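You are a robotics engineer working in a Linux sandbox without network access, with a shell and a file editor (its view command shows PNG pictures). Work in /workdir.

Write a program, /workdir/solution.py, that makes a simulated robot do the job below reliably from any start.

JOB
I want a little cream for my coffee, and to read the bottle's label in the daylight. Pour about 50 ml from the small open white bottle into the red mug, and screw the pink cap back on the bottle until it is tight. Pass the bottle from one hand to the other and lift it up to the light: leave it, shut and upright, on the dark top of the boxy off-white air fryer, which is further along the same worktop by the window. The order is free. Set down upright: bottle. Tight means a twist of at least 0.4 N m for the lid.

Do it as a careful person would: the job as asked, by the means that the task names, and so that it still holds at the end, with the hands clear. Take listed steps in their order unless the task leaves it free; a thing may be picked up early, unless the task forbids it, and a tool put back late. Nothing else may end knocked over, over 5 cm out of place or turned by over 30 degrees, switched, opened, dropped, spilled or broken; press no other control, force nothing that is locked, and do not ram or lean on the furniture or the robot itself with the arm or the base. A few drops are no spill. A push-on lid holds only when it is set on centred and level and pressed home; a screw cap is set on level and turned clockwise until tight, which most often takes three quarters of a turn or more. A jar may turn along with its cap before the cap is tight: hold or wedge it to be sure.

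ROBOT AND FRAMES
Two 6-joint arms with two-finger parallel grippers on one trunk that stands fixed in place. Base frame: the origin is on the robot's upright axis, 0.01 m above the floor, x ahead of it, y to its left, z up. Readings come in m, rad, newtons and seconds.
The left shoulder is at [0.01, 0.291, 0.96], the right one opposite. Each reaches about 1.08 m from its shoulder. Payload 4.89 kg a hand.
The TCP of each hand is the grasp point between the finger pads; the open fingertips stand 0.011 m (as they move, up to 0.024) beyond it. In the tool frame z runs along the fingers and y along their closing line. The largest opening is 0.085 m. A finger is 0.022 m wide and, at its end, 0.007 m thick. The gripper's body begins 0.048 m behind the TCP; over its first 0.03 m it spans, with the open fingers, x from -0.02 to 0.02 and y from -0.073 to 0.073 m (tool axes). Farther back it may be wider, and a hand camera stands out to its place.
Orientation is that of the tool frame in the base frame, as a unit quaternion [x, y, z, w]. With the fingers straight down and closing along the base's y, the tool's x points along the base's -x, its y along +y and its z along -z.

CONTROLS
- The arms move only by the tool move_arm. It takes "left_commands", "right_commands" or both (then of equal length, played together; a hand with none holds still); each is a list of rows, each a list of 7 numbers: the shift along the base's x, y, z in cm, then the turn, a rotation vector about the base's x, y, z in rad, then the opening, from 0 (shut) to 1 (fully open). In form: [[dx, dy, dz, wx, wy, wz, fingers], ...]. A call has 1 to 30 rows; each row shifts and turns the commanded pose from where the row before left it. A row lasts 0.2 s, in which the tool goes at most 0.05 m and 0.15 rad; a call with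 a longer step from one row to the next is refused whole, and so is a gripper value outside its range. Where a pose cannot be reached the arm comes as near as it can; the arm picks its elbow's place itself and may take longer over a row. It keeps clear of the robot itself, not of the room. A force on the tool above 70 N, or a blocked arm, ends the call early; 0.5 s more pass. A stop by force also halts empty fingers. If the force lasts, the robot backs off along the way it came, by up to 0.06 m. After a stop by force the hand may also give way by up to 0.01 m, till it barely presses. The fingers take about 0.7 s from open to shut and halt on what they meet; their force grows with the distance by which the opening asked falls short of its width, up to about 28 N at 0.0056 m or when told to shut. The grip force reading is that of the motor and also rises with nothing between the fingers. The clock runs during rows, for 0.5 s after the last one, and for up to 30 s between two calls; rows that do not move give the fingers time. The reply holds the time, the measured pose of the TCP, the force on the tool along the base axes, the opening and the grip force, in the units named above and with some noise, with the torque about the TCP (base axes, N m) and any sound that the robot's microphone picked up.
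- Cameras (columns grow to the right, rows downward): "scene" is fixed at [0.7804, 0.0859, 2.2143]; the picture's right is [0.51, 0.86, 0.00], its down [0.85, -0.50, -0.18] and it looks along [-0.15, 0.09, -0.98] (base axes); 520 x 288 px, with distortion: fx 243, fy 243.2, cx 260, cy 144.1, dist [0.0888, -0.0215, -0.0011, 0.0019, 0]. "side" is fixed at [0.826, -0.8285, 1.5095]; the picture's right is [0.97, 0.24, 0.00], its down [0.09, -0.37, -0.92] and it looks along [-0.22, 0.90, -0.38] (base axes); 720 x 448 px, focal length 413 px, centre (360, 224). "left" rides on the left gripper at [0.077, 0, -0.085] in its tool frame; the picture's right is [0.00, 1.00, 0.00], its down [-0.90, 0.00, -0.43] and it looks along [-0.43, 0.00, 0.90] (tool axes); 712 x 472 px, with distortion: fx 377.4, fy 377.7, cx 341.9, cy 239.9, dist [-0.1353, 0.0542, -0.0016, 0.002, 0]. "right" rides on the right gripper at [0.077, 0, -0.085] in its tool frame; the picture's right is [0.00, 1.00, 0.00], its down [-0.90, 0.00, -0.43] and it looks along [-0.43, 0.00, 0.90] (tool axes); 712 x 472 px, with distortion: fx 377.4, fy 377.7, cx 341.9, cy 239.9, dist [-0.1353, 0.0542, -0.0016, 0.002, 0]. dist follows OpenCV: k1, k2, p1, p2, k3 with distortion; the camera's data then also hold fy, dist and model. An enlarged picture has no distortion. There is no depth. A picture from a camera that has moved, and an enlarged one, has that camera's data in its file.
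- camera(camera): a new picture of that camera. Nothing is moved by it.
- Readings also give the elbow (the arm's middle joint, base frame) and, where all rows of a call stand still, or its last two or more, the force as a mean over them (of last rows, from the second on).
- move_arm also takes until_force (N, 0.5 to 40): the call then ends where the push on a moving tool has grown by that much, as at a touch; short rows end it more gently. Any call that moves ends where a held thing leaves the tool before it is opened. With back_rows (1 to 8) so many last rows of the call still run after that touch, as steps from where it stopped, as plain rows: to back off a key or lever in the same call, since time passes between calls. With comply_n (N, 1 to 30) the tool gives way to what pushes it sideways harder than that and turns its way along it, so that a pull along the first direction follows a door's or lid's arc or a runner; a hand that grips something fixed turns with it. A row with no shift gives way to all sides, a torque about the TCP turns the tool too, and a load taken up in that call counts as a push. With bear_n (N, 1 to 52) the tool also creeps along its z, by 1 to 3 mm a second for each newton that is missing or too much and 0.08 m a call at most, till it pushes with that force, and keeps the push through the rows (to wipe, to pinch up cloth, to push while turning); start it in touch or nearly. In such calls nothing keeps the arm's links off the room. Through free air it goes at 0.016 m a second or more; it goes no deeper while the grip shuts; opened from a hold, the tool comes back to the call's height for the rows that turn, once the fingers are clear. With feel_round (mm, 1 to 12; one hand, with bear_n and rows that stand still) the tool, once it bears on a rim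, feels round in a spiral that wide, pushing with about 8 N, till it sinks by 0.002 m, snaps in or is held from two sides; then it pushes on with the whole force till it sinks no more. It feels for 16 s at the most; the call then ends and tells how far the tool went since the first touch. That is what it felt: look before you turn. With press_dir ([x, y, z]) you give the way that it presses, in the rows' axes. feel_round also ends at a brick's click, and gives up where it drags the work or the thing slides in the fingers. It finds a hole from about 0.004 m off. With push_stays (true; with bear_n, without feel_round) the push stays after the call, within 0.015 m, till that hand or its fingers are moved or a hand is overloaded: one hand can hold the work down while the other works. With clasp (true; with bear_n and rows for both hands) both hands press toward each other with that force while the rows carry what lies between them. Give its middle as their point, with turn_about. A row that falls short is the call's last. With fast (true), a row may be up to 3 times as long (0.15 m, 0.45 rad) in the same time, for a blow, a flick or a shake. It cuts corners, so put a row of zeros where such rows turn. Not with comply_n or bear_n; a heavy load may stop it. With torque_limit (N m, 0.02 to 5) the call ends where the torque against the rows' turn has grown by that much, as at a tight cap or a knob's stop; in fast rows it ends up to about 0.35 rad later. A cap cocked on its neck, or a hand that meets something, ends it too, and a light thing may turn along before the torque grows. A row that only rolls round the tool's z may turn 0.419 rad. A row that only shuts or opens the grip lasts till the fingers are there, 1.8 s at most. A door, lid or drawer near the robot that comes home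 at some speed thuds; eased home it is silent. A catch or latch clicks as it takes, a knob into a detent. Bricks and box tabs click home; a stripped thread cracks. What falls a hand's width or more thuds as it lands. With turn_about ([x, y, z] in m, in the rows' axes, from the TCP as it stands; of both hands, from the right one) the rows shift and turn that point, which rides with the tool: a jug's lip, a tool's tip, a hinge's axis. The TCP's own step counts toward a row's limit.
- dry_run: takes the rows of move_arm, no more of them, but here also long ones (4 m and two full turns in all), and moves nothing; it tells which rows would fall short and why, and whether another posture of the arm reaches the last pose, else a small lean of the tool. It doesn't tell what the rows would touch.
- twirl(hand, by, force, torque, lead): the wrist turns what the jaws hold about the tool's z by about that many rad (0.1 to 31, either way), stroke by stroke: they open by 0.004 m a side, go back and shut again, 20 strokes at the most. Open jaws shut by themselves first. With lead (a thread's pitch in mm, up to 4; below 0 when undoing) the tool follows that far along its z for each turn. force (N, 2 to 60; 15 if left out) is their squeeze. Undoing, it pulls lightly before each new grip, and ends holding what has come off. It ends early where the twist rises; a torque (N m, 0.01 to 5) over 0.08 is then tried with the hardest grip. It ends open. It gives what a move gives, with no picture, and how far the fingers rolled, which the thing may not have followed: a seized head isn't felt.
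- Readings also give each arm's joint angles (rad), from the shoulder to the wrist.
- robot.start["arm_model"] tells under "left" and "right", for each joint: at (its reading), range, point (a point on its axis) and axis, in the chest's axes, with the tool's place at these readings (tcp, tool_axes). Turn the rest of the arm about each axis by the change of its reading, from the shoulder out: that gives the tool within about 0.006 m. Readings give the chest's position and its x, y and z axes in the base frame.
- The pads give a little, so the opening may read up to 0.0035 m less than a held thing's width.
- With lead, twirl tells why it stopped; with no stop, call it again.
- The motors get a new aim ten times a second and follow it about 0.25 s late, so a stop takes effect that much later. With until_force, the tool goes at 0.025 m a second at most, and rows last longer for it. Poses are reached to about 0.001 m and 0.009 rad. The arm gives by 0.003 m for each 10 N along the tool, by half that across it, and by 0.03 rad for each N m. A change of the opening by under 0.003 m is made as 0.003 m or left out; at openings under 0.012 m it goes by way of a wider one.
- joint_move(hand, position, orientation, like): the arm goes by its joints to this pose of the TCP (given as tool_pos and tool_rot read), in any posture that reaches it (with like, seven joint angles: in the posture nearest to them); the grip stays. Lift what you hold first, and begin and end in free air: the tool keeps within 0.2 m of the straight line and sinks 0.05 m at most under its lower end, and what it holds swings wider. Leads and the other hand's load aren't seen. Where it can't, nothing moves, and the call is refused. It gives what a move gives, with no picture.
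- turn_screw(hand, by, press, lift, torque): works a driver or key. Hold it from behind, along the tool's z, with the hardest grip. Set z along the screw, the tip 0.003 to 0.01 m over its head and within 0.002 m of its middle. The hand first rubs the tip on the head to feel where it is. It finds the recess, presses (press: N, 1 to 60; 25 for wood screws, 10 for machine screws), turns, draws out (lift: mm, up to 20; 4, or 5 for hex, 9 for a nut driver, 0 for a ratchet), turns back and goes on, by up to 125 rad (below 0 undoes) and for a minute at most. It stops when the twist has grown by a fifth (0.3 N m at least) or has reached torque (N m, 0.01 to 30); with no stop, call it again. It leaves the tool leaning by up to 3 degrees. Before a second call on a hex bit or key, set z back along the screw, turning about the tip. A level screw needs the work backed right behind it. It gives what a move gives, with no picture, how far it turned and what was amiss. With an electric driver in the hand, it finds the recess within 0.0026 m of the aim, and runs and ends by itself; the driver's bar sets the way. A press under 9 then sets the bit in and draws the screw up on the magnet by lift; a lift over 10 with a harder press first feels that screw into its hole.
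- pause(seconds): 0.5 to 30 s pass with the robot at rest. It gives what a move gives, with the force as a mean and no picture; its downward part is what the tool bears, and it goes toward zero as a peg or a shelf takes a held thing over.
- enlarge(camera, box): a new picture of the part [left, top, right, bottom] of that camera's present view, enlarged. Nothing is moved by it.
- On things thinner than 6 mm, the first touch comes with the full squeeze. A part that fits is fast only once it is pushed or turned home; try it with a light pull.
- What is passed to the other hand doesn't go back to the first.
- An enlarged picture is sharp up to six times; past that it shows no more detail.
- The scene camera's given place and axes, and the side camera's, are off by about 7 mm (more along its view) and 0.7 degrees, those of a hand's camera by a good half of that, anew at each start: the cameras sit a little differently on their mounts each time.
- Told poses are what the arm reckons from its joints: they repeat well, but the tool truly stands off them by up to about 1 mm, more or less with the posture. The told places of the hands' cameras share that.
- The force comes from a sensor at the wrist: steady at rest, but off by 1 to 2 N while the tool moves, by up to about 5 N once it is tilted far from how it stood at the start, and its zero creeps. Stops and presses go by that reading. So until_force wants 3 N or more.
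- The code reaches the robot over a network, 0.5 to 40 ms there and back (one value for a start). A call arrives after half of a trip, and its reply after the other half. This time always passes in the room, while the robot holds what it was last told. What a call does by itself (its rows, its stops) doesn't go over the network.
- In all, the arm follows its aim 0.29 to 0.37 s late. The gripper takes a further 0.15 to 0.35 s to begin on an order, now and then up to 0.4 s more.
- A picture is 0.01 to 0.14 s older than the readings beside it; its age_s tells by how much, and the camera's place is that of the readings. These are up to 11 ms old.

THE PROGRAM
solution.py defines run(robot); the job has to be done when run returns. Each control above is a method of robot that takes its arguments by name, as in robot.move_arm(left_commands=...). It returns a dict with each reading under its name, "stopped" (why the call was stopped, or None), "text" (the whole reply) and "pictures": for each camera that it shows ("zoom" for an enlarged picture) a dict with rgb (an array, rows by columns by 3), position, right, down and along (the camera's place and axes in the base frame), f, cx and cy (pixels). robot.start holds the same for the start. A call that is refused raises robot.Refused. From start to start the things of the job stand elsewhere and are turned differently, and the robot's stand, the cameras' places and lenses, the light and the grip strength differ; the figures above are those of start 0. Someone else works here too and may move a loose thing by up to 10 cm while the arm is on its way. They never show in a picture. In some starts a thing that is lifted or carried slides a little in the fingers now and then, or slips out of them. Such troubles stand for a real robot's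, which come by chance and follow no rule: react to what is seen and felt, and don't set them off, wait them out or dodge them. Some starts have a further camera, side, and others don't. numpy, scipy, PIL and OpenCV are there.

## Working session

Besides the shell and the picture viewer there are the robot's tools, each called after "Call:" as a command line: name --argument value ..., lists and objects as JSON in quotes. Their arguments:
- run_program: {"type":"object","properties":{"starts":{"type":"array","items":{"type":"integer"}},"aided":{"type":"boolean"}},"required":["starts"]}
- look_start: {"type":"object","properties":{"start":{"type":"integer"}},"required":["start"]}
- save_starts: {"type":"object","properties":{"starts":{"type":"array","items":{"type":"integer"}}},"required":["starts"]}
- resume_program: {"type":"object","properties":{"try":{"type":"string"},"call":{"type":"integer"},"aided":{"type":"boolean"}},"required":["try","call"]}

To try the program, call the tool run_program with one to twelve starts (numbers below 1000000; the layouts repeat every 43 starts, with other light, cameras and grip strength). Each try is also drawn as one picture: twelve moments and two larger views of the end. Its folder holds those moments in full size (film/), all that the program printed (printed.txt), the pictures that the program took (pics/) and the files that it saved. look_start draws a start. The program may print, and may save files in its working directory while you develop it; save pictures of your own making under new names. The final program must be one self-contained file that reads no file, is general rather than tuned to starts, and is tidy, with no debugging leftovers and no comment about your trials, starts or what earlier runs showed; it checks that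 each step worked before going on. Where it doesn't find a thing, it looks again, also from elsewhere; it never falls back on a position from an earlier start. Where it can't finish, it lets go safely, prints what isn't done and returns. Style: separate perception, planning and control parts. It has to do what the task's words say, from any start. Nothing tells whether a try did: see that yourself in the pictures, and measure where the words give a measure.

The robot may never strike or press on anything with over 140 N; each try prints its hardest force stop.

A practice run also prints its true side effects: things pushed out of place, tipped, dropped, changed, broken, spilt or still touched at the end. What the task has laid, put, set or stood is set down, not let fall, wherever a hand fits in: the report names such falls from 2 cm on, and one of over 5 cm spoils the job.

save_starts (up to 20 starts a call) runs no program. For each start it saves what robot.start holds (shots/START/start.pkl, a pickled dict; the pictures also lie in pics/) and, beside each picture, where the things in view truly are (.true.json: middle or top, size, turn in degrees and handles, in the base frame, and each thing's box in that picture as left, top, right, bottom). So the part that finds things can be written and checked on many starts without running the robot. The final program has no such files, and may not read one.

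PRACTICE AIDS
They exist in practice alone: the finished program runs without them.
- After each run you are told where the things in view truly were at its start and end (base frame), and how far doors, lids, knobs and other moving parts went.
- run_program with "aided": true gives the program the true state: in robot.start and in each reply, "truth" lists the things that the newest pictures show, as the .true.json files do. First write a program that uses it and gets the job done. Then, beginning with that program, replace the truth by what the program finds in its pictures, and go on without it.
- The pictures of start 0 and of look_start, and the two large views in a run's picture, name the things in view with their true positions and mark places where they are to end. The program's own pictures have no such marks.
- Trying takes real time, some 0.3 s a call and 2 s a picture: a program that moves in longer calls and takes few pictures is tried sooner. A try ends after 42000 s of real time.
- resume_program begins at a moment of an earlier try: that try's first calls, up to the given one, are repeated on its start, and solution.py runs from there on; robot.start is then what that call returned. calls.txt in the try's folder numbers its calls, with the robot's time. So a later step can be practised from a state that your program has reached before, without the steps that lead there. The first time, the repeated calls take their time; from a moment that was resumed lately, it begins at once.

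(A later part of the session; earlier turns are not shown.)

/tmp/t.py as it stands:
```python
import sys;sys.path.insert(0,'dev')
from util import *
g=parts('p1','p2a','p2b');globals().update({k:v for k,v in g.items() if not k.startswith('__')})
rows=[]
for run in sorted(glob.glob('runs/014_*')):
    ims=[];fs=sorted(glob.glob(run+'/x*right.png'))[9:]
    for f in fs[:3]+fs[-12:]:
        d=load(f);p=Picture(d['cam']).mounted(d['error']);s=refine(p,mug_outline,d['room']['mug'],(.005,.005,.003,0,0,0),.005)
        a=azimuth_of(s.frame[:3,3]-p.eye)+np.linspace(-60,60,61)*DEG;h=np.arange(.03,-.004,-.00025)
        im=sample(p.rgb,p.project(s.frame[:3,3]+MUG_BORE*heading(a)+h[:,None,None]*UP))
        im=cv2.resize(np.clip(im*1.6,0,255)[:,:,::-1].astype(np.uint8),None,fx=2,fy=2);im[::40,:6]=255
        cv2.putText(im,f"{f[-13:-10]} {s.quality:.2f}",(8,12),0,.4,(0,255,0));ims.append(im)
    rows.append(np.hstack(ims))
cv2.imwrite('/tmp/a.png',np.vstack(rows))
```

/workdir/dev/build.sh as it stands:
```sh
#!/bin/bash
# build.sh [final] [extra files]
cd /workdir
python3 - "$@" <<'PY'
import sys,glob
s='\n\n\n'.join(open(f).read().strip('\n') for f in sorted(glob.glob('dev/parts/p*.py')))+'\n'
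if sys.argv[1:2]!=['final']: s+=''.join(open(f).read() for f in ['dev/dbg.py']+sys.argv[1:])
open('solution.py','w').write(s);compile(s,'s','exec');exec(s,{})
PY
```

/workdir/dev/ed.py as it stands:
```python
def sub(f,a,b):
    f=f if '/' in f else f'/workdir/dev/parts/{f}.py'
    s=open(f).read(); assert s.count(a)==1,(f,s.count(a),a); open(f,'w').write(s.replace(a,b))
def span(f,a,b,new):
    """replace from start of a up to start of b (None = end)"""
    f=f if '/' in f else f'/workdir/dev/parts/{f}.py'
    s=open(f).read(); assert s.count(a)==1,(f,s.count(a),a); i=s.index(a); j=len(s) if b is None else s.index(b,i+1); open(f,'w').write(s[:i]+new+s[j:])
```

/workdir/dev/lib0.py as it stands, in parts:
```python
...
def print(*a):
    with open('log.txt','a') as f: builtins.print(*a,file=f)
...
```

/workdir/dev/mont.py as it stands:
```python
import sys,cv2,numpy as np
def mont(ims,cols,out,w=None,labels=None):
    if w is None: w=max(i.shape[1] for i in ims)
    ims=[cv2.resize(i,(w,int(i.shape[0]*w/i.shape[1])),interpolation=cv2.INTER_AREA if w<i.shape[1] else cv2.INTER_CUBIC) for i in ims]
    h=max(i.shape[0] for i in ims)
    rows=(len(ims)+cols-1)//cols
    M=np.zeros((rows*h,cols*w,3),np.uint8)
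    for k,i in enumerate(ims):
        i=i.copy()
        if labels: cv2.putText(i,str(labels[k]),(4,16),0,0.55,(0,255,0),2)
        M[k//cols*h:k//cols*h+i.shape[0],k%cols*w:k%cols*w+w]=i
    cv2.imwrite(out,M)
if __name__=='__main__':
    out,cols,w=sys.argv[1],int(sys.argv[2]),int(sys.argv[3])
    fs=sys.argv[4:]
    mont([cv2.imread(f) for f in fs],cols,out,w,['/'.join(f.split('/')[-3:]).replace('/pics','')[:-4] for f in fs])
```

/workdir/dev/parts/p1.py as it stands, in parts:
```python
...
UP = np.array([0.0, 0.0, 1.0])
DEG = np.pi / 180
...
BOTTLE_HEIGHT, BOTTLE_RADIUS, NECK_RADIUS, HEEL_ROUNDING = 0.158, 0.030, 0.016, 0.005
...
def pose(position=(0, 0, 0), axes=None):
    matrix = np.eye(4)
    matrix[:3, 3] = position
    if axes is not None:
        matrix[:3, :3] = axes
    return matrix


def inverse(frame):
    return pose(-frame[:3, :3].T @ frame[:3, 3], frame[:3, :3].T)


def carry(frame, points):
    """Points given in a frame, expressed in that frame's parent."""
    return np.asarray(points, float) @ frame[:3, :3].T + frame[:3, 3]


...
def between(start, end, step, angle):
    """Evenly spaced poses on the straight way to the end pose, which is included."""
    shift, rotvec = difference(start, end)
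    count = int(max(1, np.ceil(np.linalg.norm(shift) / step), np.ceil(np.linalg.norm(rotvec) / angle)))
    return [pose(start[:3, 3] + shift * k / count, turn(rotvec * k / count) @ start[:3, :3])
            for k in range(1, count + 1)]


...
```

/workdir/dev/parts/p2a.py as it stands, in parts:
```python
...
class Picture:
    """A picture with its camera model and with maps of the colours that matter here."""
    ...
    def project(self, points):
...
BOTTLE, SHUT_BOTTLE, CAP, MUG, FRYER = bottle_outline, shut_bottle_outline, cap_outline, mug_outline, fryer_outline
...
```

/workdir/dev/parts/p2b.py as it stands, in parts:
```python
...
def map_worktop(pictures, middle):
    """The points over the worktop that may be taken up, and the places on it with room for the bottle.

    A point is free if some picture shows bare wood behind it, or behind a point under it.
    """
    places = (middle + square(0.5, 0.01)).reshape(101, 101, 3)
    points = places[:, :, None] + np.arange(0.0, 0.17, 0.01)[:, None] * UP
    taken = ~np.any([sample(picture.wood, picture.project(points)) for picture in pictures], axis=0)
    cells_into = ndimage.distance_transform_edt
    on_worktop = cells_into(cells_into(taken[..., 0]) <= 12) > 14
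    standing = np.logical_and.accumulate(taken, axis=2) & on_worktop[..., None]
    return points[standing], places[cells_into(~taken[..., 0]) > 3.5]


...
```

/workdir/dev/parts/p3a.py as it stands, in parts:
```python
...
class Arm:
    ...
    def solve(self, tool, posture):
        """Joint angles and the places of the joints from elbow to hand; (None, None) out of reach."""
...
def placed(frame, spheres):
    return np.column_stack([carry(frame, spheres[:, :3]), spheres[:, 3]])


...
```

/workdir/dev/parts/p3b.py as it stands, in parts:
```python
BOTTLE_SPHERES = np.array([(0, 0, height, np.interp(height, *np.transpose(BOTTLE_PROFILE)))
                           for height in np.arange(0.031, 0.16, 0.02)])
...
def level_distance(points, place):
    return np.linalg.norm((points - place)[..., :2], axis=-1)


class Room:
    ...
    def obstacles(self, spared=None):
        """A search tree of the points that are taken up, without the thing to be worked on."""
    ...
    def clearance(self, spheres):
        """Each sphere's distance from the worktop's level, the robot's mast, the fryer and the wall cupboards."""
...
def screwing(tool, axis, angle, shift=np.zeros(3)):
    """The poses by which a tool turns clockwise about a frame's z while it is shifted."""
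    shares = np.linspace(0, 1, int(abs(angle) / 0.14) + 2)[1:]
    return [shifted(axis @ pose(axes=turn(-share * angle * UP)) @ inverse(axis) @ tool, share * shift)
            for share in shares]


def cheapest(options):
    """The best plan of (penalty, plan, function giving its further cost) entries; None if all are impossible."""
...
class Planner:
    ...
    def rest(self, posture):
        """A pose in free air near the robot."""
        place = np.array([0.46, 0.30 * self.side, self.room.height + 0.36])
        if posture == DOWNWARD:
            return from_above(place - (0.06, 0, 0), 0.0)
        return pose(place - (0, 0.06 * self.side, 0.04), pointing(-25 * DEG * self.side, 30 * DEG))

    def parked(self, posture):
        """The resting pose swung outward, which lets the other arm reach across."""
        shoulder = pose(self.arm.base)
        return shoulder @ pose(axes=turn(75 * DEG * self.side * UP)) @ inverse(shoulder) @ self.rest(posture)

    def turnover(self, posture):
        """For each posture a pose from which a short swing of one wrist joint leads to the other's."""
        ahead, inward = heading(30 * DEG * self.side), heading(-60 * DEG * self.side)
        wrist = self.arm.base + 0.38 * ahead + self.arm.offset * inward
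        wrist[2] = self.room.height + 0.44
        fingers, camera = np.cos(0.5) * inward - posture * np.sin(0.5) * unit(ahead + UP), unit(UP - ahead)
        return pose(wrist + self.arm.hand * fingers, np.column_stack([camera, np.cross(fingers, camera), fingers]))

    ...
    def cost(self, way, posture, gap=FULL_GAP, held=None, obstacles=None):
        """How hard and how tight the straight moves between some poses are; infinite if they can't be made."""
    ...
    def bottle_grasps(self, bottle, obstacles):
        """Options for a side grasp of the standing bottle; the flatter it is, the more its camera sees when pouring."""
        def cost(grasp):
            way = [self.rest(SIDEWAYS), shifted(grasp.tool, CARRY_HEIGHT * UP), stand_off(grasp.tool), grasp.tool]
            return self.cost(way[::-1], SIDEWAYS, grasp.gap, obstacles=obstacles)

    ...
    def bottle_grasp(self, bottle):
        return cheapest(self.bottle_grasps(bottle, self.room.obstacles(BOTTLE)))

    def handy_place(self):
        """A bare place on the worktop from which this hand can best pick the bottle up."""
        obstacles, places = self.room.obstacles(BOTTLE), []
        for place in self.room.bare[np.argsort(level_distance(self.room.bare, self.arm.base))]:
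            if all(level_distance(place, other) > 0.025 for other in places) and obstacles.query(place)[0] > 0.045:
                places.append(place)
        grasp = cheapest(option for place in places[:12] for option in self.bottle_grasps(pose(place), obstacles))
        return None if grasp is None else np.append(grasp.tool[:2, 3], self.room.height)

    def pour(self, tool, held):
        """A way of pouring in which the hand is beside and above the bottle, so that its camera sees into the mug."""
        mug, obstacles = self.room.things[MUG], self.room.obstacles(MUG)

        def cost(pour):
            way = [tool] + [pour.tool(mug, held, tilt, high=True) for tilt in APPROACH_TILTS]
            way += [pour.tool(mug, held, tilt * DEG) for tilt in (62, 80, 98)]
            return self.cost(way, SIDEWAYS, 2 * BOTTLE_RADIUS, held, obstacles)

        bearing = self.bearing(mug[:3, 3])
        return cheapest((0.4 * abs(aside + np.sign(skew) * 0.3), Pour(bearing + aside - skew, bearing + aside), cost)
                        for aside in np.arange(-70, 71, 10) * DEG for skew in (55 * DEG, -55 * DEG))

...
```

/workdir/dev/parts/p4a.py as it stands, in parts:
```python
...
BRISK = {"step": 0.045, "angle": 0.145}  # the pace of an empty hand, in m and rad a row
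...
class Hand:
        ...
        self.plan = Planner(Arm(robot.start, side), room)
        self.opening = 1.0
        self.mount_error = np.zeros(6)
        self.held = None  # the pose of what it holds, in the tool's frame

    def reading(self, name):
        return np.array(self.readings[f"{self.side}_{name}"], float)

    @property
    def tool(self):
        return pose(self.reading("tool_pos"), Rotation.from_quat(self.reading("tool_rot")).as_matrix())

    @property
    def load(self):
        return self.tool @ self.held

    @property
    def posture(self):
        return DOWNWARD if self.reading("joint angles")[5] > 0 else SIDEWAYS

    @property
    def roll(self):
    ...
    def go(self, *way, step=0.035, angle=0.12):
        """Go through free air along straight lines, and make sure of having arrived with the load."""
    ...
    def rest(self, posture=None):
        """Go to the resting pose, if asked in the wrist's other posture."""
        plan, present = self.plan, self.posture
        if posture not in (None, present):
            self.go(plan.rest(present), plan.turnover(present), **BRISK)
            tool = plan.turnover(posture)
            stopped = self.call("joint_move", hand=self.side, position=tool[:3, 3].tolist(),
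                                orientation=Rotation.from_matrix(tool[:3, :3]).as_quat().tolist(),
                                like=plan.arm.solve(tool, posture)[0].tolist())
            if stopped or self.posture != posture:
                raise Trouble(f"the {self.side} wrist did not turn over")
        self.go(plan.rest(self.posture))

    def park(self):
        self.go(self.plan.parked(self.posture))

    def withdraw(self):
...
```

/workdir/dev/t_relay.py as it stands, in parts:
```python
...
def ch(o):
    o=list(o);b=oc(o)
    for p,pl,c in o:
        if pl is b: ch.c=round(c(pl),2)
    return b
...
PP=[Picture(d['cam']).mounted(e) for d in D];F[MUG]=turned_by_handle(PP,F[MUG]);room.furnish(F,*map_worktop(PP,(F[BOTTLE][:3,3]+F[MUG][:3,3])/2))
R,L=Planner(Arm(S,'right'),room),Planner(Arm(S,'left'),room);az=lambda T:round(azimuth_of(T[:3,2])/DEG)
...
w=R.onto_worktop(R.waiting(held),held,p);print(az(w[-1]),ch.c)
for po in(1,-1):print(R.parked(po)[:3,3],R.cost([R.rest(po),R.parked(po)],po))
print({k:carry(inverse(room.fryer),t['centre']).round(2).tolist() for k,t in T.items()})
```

```bash
cd /workdir && cat dev/util.py && cat >> dev/t_relay.py <<'EOF'
for tool in between(R.rest(-1),R.parked(-1),.04,.25):
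    a,j=R.arm.solve(tool,-1);print(tool[:3,3].round(2),None if a is None else a.round(2),R.cost([tool],-1))
print(R.arm.limits)
EOF
PYTHONPATH=dev python3 dev/t_relay.py
```

```text
import sys,glob,pickle,cv2,numpy as np
from mont import mont
def parts(*names):
    g={}
    exec(compile(''.join(open(f'/workdir/dev/parts/{n}.py').read() for n in names),'parts','exec'),g);return g
def load(f):
    d=pickle.load(open(f[:-3]+'pkl','rb'));d['cam']['rgb']=cv2.imread(f)[:,:,::-1];return d
def truth(d,name):
    for t in d['reply'].get('truth',[]):
        if t['name']==name:return t
def foot(t):
    p=np.array([*t['centre'][:2],t['foot_top_z'][0]])
    if t['name']=='red mug':
        h=np.array(t['handles'][0][:2])-p[:2];p[:2]-=h/np.linalg.norm(h)*.016
    return p
def draw(g,pic,items,k=2,im=None,reach=.0015):
    if im is None: im=cv2.resize(pic.rgb[:,:,::-1].astype(np.uint8),None,fx=k,fy=k,interpolation=cv2.INTER_CUBIC)
    for o,fr in items:
        t=g['trace'](pic,o,fr,reach);px=pic.project(g['carry'](fr,t.points))
        for p,q,f in zip(px,t.pixels,t.found):
            cv2.circle(im,tuple(int(v) for v in p*k),1,(0,255,0) if f else (255,0,0),-1)
            if f: cv2.line(im,tuple(int(v) for v in p*k),tuple(int(v) for v in (p+(q-p)*5)*k),(0,255,255),1)
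    return imTraceback (most recent call last):
  File "/workdir/dev/t_relay.py", line 1, in <module>
    from util import *
  File "/workdir/dev/util.py", line 1, in <module>
    import sys,glob,pickle,cv2,numpy as np
ModuleNotFoundError: No module named 'cv2'
```

```bash
cd /workdir && echo $PYTHONPATH; python3 dev/t_relay.py
```

```text
False
[ 0.5904248  -0.39624042  0.90832729] 0.04 0.9831209182739258 [-0.21754881 -0.15076755  0.        ]
-56 0.08 [ 0.81938151  0.97474335  0.          0.80038623  0.06314693 -1.42249283
 -0.0209984 ]
3 0.0
[ 0.26398369 -0.7172599   1.26832729] 0.0
[ 0.33746838 -0.75968631  1.22832729] inf
{'cream bottle': [-0.01, -0.47, 0.08], 'red mug': [-0.16, -0.63, 0.05], 'air fryer': [0.0, 0.0, 0.15], 'air fryer temperature dial': [-0.15, 0.06, 0.24], 'air fryer timer dial': [-0.15, -0.06, 0.24], 'lid': [-0.11, -0.41, 0.01], 'sugar bowl': [-0.15, -0.28, 0.02], 'can crusher ram': [0.2, -0.59, 0.21], 'sugar spoon': [-0.06, -0.27, 0.0]}
[ 0.45 -0.28  1.23] [-0.35 -0.4   0.    1.77 -0.84 -0.99 -0.39] 0.0
[ 0.44 -0.31  1.23] [-0.5  -0.46  0.    1.81 -0.89 -0.94 -0.44] 0.0
[ 0.43 -0.35  1.23] [-0.69 -0.52  0.    1.84 -0.96 -0.86 -0.51] 0.009410720077484454
[ 0.42 -0.39  1.23] [-0.91 -0.56  0.    1.88 -1.05 -0.78 -0.63] 1.0155287418900119
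[ 0.42 -0.43  1.23] None inf
[ 0.41 -0.46  1.23] None inf
[ 0.4  -0.5   1.23] None inf
[ 0.39 -0.54  1.23] None inf
[ 0.38 -0.57  1.23] None inf
[ 0.37 -0.61  1.23] None inf
[ 0.36 -0.65  1.23] [-1.61 -0.5   0.    1.85 -1.05 -0.74 -0.68] 0.9055511783026331
[ 0.35 -0.69  1.23] [-1.58 -0.45  0.    1.81 -0.95 -0.83 -0.56] 0.0
[ 0.35 -0.72  1.23] [-1.55 -0.4   0.    1.77 -0.87 -0.92 -0.45] 0.0
[ 0.34 -0.76  1.23] [-1.52 -0.34  0.    1.73 -0.81 -1.02 -0.36] 0.0
[[-2.96706  2.96706]
 [-1.65806  1.95477]
 [ 0.       0.     ]
 [ 0.03491  2.86234]
 [-1.15192  4.76475]
 [-2.96706  2.96706]
 [-3.05433  3.05433]]
```

```bash
cd /workdir/dev && python3 - <<'EOF'
from ed import *
span('p3b','    def parked(self, posture):','    def turnover','''    def parking(self, posture):
        """The arc on which the resting hand swings outward, which lets the other arm reach across."""
        return screwing(self.rest(posture), pose(self.arm.base), -75 * DEG * self.side)

''')
sub('p4a','''        plan, present = self.plan, self.posture
''','''        plan, present = self.plan, self.posture
        if self.parked:
            self.go(*plan.parking(present)[::-1], **BRISK)
''')
sub('p4a','''        self.go(self.plan.parked(self.posture))
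''','''        if not self.parked:
            self.rest()
            self.go(*self.plan.parking(self.posture), **BRISK)
''')
sub('p4a','''    @property
    def roll(self):''','''    @property
    def parked(self):
        return level_distance(self.tool[:3, 3], self.plan.parking(self.posture)[-1][:3, 3]) < 0.08

    @property
    def roll(self):''')
sub('p2b','''    on_worktop = cells_into(cells_into(taken[..., 0]) <= 12) > 14
    standing = np.logical_and.accumulate(taken, axis=2) & on_worktop[..., None]
    return points[standing], places[cells_into(~taken[..., 0]) > 3.5]''','''    from_border = cells_into(cells_into(taken[..., 0]) <= 12) - 12
    standing = np.logical_and.accumulate(taken, axis=2) & (from_border > 2)[..., None]
    return points[standing], places[(cells_into(~taken[..., 0]) > 3.5) & (from_border > 6.5)]''')
span('/workdir/dev/t_relay.py','for po in(1,-1)',None,'''for po in(1,-1):print(R.parking(po)[-1][:3,3],R.cost([R.rest(po),*R.parking(po)],po))
print(carry(inverse(room.fryer),room.bare).min(0))
''')
EOF
cd /workdir; python3 dev/t_relay.py
```

```text
False
[ 0.7204248  -0.26624042  0.90832729] 1.56 1.2914867401123047 [-0.22075739  0.03305221  0.        ]
-45 0.08 [ 0.62416274  0.9101645   0.          0.92318876  0.12125845 -1.41730521
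 -0.0217445 ]
-47 2.27
[ 0.26398369 -0.7172599   1.26832729] 0.0
[ 0.33746838 -0.75968631  1.22832729] 0.0
[-0.22770398 -0.65014535  0.        ]
```

Call:
look_start --start 479

```text
time_s: 0.0
left_tool_pos: [0.5126, 0.282, 1.2295]
left_tool_rot: [0.0, 1.0, 0.0, 0.0]
left_force: [0.0, 0.0, 0.0]
left_torque: [0.0, 0.0, 0.0]
left_finger_gap: 0.0853
left_grip_force: 0.1
left_joint angles: [0.009, -0.066, 0.0, 1.412, 1.346, 1.571, 0.009]
left_elbow: [0.032, 0.4129, 1.384]
right_tool_pos: [0.2753, -0.3862, 1.4074]
right_tool_rot: [0.0, 1.0, 0.001, 0.0]
right_force: [0.0, 0.0, 0.0]
right_torque: [0.0, 0.0, 0.0]
right_finger_gap: 0.0853
right_grip_force: 0.0
right_joint angles: [-0.508, -0.429, 0.0, 1.117, 0.686, 1.571, -0.508]
right_elbow: [-0.0908, -0.328, 1.346]
chest position: [-0.0002, 0.0, 0.96]
chest axes: [[1.0, 0.0001, 0.0], [-0.0001, 1.0, 0.0], [0.0, 0.0, 1.0]]
pictures: runs/018_start479/pics/000_scene.png, runs/018_start479/pics/000_right.png, runs/018_start479/pics/000_left.png, runs/018_start479/pics/000_side.png
```

```bash
cd /workdir; ls runs/013_start436/; python3 dev/mont.py /tmp/m.png 2 700 runs/018_start479/pics/000_scene.png runs/018_start479/pics/000_side.png runs/013_start436/x*v0.png runs/013_start436/x*v2.png
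```

```text
cal.pk
calls.txt
film
film.png
log.txt
pics
printed.txt
solution.py
x000_lor0.pkl
x000_lor0.png
x001_lor1.pkl
x001_lor1.png
x002_v0.pkl
x002_v0.png
x003_v1.pkl
x003_v1.png
x004_v2.pkl
x004_v2.png
x005_lol0.pkl
x005_lol0.png
x006_lol1.pkl
x006_lol1.png
```

View /tmp/m.png

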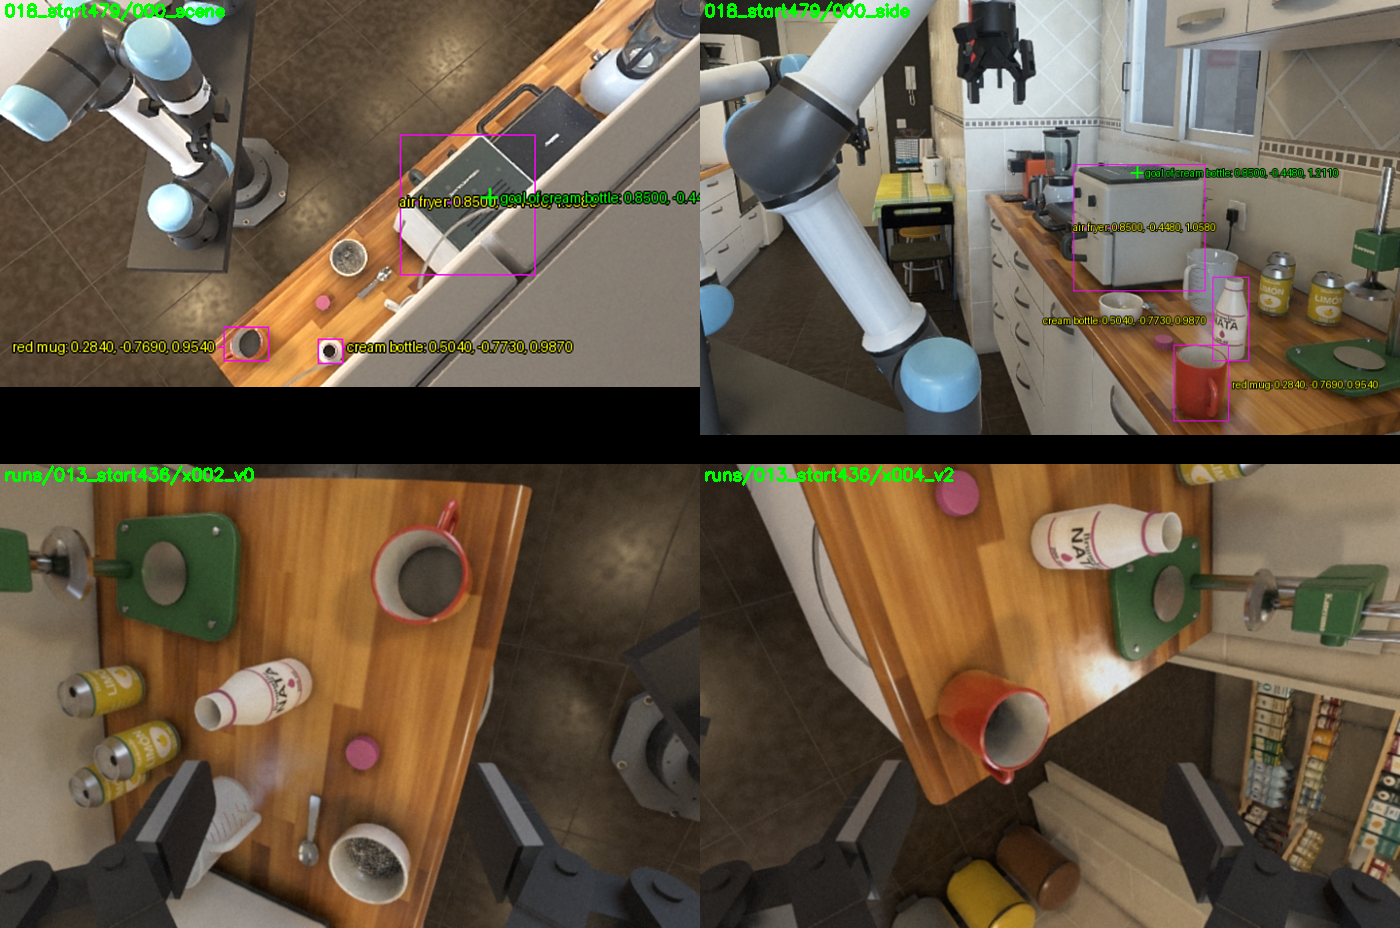

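```bash
cd /workdir; cp dev/t_relay.py /tmp/t.py; cat >> /tmp/t.py <<'EOF'
ims=[]
for pic in PP+[Picture(load(f)['cam']) for f in glob.glob(run+'/x*lol0.png')]:
    im=np.ascontiguousarray(pic.rgb[:,:,::-1].astype(np.uint8))
    for q in pic.project(room.bare): cv2.circle(im,(int(q[0]),int(q[1])),1,(0,255,0),-1)
    for x in(-.25,-.27):
      for q in pic.project(carry(room.fryer,[(x,y,0) for y in np.arange(-.7,.3,.02)])): cv2.circle(im,(int(q[0]),int(q[1])),1,(255,255,0),-1)
    ims.append(im)
cv2.imwrite('/tmp/m.png',np.vstack([np.hstack(ims[i:i+2]) for i in (0,2,4)]))
EOF
cp /tmp/t.py dev/t_tmp.py; python3 dev/t_tmp.py
```

```text
False
[ 0.7204248  -0.26624042  0.90832729] 1.56 1.2708275318145752 [-0.22075739  0.03305221  0.        ]
-45 0.08 [ 0.62416274  0.9101645   0.          0.92318876  0.12125845 -1.41730521
 -0.0217445 ]
-47 2.27
[ 0.26398369 -0.7172599   1.26832729] 0.0
[ 0.33746838 -0.75968631  1.22832729] 0.0
[-0.22770398 -0.65014535  0.        ]
```

View /tmp/m.png

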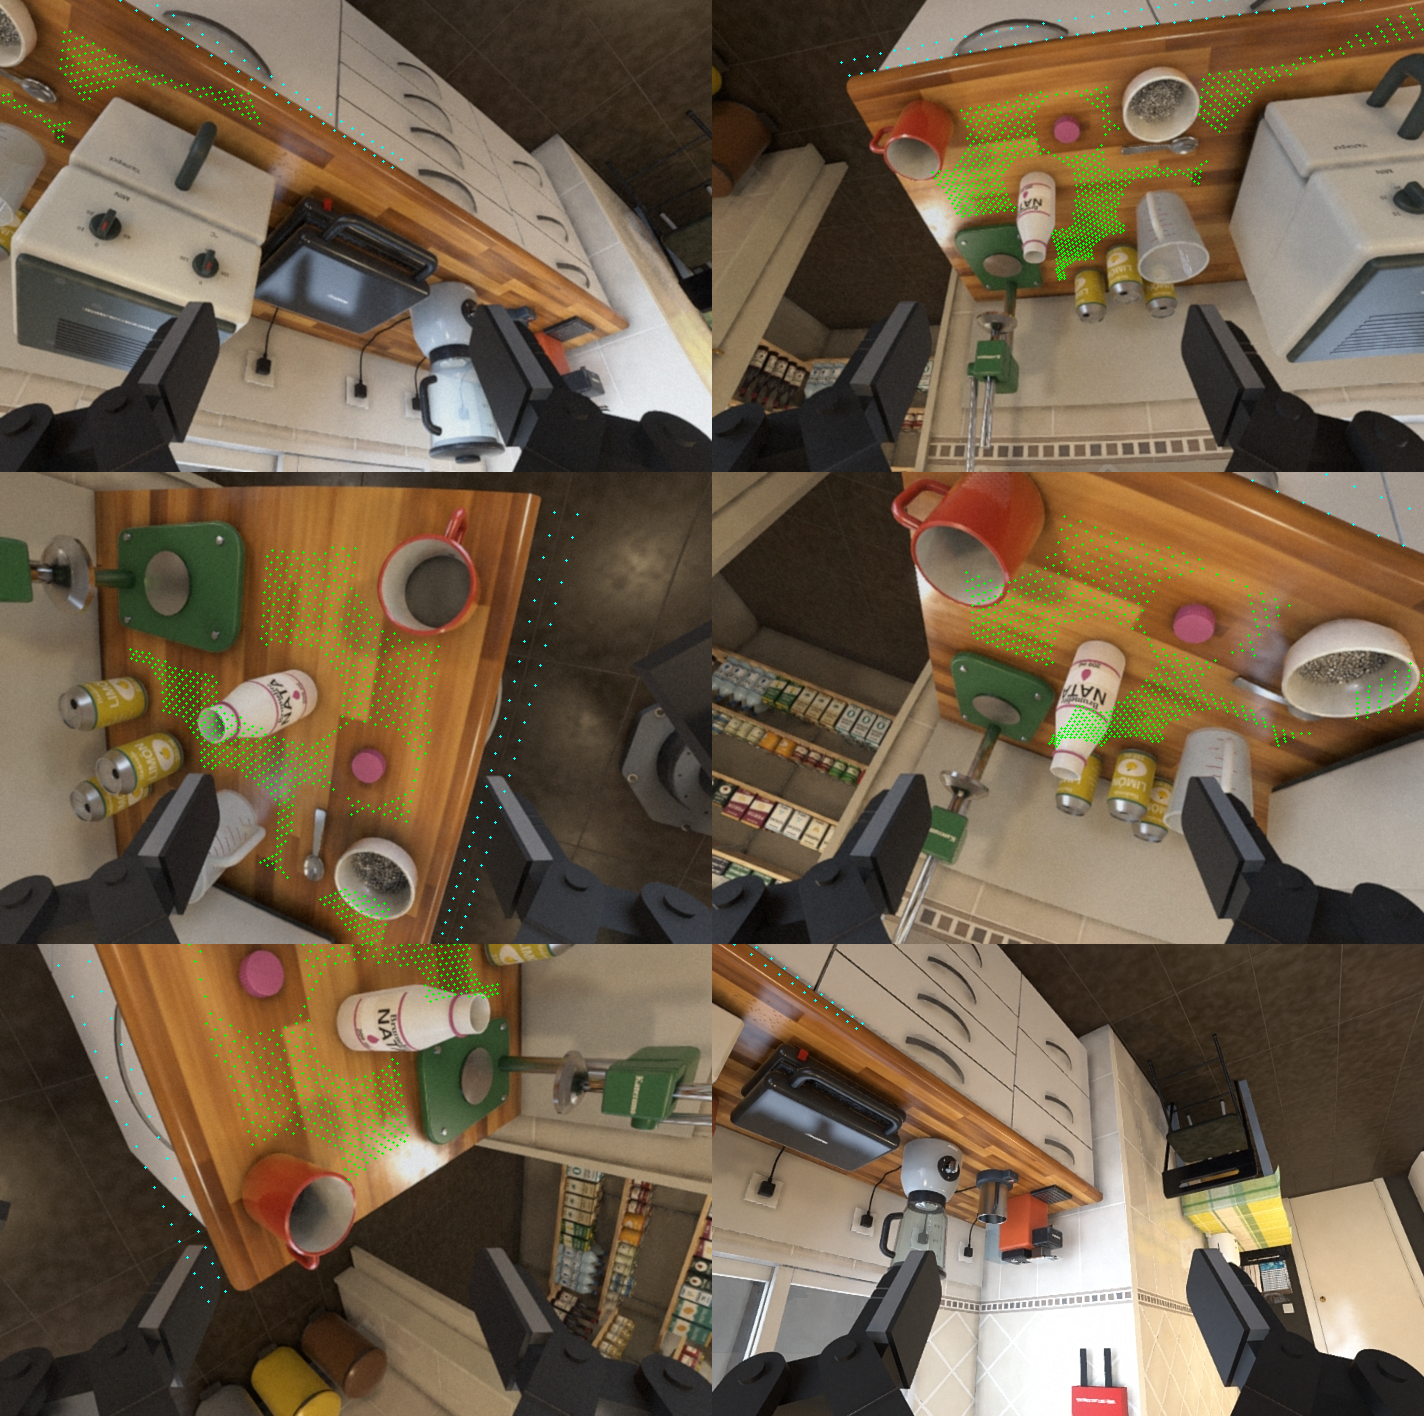

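```bash
cd /workdir/dev && python3 - <<'EOF'
from ed import *
span('p3b','        obstacles, places = self.room.obstacles(BOTTLE), []','    def pour(self','''        room, obstacles, places = self.room, self.room.obstacles(BOTTLE), []
        for place in room.bare[np.argsort(level_distance(room.bare, self.arm.base))]:
            roomy = obstacles.query(place)[0] > 0.045 and room.clearance(placed(pose(place), BOTTLE_SPHERES)).min() > 0.02
            if roomy and all(level_distance(place, other) > 0.018 for other in places):
                places.append(place)
        grasp = cheapest(option for place in places[:12] for option in self.bottle_grasps(pose(place), obstacles))
        return None if grasp is None else np.append(grasp.tool[:2, 3], room.height)

''')
EOF
cd /workdir; python3 dev/t_relay.py; dev/build.sh; cd dev; git add -A >/dev/null; git commit -qm "relay, parking"
```

```text
False
Traceback (most recent call last):
  File "/workdir/dev/t_relay.py", line 21, in <module>
    print(L.reaches_fryer());p=L.handy_place();print(p,ch.c,time.time()-t0,carry(inverse(room.fryer),p))
                                                                           ~~~~~^^^^^^^^^^^^^^^^^^^^^^^
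  File "parts", line 73, in carry
ValueError: matmul: Input operand 0 does not have enough dimensions (has 0, gufunc core with signature (n?,k),(k,m?)->(n?,m?) requires 1)
bash: git: command not found
bash: git: command not found
```

```bash
cd /workdir/dev && python3 - <<'EOF'
from ed import *
span('p3b','        room, obstacles, places = self.room, self.room.obstacles(BOTTLE), []','        grasp = cheapest(option for place','''        room, obstacles, places = self.room, self.room.obstacles(BOTTLE), []
        balls = np.column_stack([room.bare + 0.1 * UP, np.full(len(room.bare), BOTTLE_RADIUS)])
        roomy = room.bare[(room.clearance(balls) > 0.02) & (obstacles.query(room.bare)[0] > BOTTLE_RADIUS + 0.015)]
        for place in roomy[np.argsort(level_distance(roomy, self.arm.base))]:
            if all(level_distance(place, other) > 0.018 for other in places):
                places.append(place)
''')
EOF
cd /workdir; python3 dev/t_relay.py; dev/build.sh; mkdir -p dev/bak; cp -r dev/parts dev/bak/parts_018
```

```text
False
Traceback (most recent call last):
  File "/workdir/dev/t_relay.py", line 21, in <module>
    print(L.reaches_fryer());p=L.handy_place();print(p,ch.c,time.time()-t0,carry(inverse(room.fryer),p))
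                                                                           ~~~~~^^^^^^^^^^^^^^^^^^^^^^^
  File "parts", line 73, in carry
ValueError: matmul: Input operand 0 does not have enough dimensions (has 0, gufunc core with signature (n?,k),(k,m?)->(n?,m?) requires 1)
```

```bash
cd /workdir; sed -n '1,20p' dev/t_relay.py > dev/t_tmp.py; cat >> dev/t_tmp.py <<'EOF'
ob=room.obstacles(BOTTLE)
for p in room.bare[np.argsort(level_distance(room.bare,L.arm.base))][:110:2]:
    G=L.bottle_grasp(pose(p))
    print(carry(inverse(room.fryer),p).round(3),room.clearance(np.array([[*(p+.1*UP),.03]])).round(3),round(ob.query(p)[0],3),G and (ch.c,az(G.tool),G.gap))
EOF
python3 dev/t_tmp.py
```

```text
[-0.228  0.026  0.   ] [-0.002] 0.04 (np.float64(0.46), -45, 0.08)
[-0.221  0.019  0.   ] [-0.009] 0.041 (np.float64(1.6), -45, 0.08)
[-0.214  0.04   0.   ] [-0.016] 0.06 None
[-0.213  0.012  0.   ] [-0.017] 0.045 None
[-0.207  0.047  0.   ] [-0.023] 0.07 None
[-0.206  0.019  0.   ] [-0.024] 0.054 None
[-0.206 -0.009  0.   ] [-0.024] 0.05 None
[-0.2    0.055  0.   ] [-0.03] 0.08 None
[-0.199  0.026  0.   ] [-0.03] 0.063 None
[-0.199 -0.002  0.   ] [-0.03] 0.057 None
[-0.198 -0.03   0.   ] [-0.03] 0.057 None
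[-0.193  0.062  0.   ] [-0.03] 0.08 None
[-0.192  0.019  0.   ] [-0.03] 0.067 None
[-0.192 -0.009  0.   ] [-0.03] 0.064 None
[-0.191 -0.037  0.   ] [-0.03] 0.064 None
[-0.184 -0.03   0.   ] [-0.03] 0.071 None
[-0.184 -0.058  0.   ] [-0.03] 0.076 None
[-0.183 -0.087  0.   ] [-0.023] 0.067 None
[-0.176 -0.079  0.   ] [-0.03] 0.063 None
[-0.176 -0.108  0.   ] [-0.002] 0.057 None
[-0.169 -0.086  0.   ] [-0.024] 0.054 None
[-0.169 -0.1    0.   ] [-0.01] 0.05 None
[-0.169 -0.115  0.   ] [-0.001] 0.05 None
[-0.168 -0.129  0.   ] [-0.002] 0.054 None
[-0.168 -0.143  0.   ] [0.001] 0.061 None
[-0.162 -0.107  0.   ] [-0.008] 0.042 None
[-0.161 -0.122  0.   ] [-0.009] 0.045 None
[-0.161 -0.136  0.   ] [-0.008] 0.051 None
[-0.174 -0.207  0.   ] [0.054] 0.045 None
[-0.155 -0.114  0.   ] [-0.015] 0.036 None
[-0.161 -0.164  0.   ] [0.01] 0.071 None
[-0.167 -0.199  0.   ] [0.045] 0.05 None
[-0.16  -0.178  0.   ] [0.022] 0.071 None
[-0.154 -0.157  0.   ] [0.] 0.061 None
[-0.147 -0.135  0.   ] [-0.021] 0.04 None
[-0.16  -0.206  0.   ] [0.049] 0.042 None
[-0.153 -0.185  0.   ] [0.027] 0.064 None
[-0.153 -0.199  0.   ] [0.04] 0.05 None
[-0.146 -0.178  0.   ] [0.018] 0.071 None
[-0.14  -0.156  0.   ] [-0.004] 0.054 None
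[-0.139 -0.171  0.   ] [0.011] 0.067 None
[-0.133 -0.149  0.   ] [-0.011] 0.045 None
[-0.132 -0.163  0.   ] [0.003] 0.058 None
[-0.126 -0.142  0.   ] [-0.018] 0.036 None
[-0.139 -0.213  0.   ] [0.053] 0.036 None
[-0.132 -0.192  0.   ] [0.032] 0.057 None
[-0.132 -0.206  0.   ] [0.046] 0.042 None
[-0.125 -0.185  0.   ] [0.025] 0.064 None
[-0.118 -0.163  0.   ] [0.003] 0.054 None
[-0.118 -0.177  0.   ] [0.017] 0.067 None
[-0.171 -0.362  0.   ] [0.07] 0.05 None
[-0.118 -0.191  0.   ] [0.031] 0.057 None
[-0.111 -0.17   0.   ] [0.01] 0.058 None
[-0.171 -0.376  0.   ] [0.07] 0.046 None
[-0.158 -0.348  0.   ] [0.07] 0.036 None
```

```bash
cd /workdir; sed -i 's/(from_border > 6.5)/(from_border > 4.5)/' dev/parts/p2b.py; python3 dev/t_tmp.py | grep -v None; python3 dev/t_relay.py
```

```text
[-0.228  0.026  0.   ] [-0.002] 0.04 (np.float64(0.46), -45, 0.08)
[-0.221  0.019  0.   ] [-0.009] 0.041 (np.float64(1.6), -45, 0.08)
[-0.22  -0.009  0.   ] [-0.01] 0.036 (np.float64(1.73), -47, 0.08)
[-0.22  -0.038  0.   ] [-0.01] 0.036 (np.float64(1.88), -44, 0.08)
[-0.212 -0.059  0.   ] [-0.018] 0.051 (np.float64(1.56), -35, 0.08)
[-0.197 -0.129  0.   ] [0.019] 0.081 (np.float64(2.61), -49, 0.068)
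[-0.196 -0.143  0.   ] [0.028] 0.085 (np.float64(1.49), -50, 0.08)
[-0.189 -0.15   0.   ] [0.023] 0.082 (np.float64(2.75), -55, 0.08)
[-0.196 -0.186  0.   ] [0.049] 0.073 (2.37, -57, 0.08)
[-0.189 -0.164  0.   ] [0.03] 0.089 (np.float64(4.49), -56, 0.08)
False
[ 0.5904248  -0.42624042  0.90832729] 1.38 1.40032958984375 [-0.19596861 -0.1716073   0.        ]
-56 0.08 [ 0.84165258  1.06611168  0.          0.62347178 -0.02227761 -1.42833827
 -0.02015909]
-21 0.01
[ 0.26398369 -0.7172599   1.26832729] 0.0
[ 0.33746838 -0.75968631  1.22832729] 0.0
[-0.22770398 -0.67867213  0.        ]
```

```bash
cd /workdir; dev/build.sh; rm -rf dev/bak/parts_018; cp -r dev/parts dev/bak/parts_019
```

```text
(no output)
```

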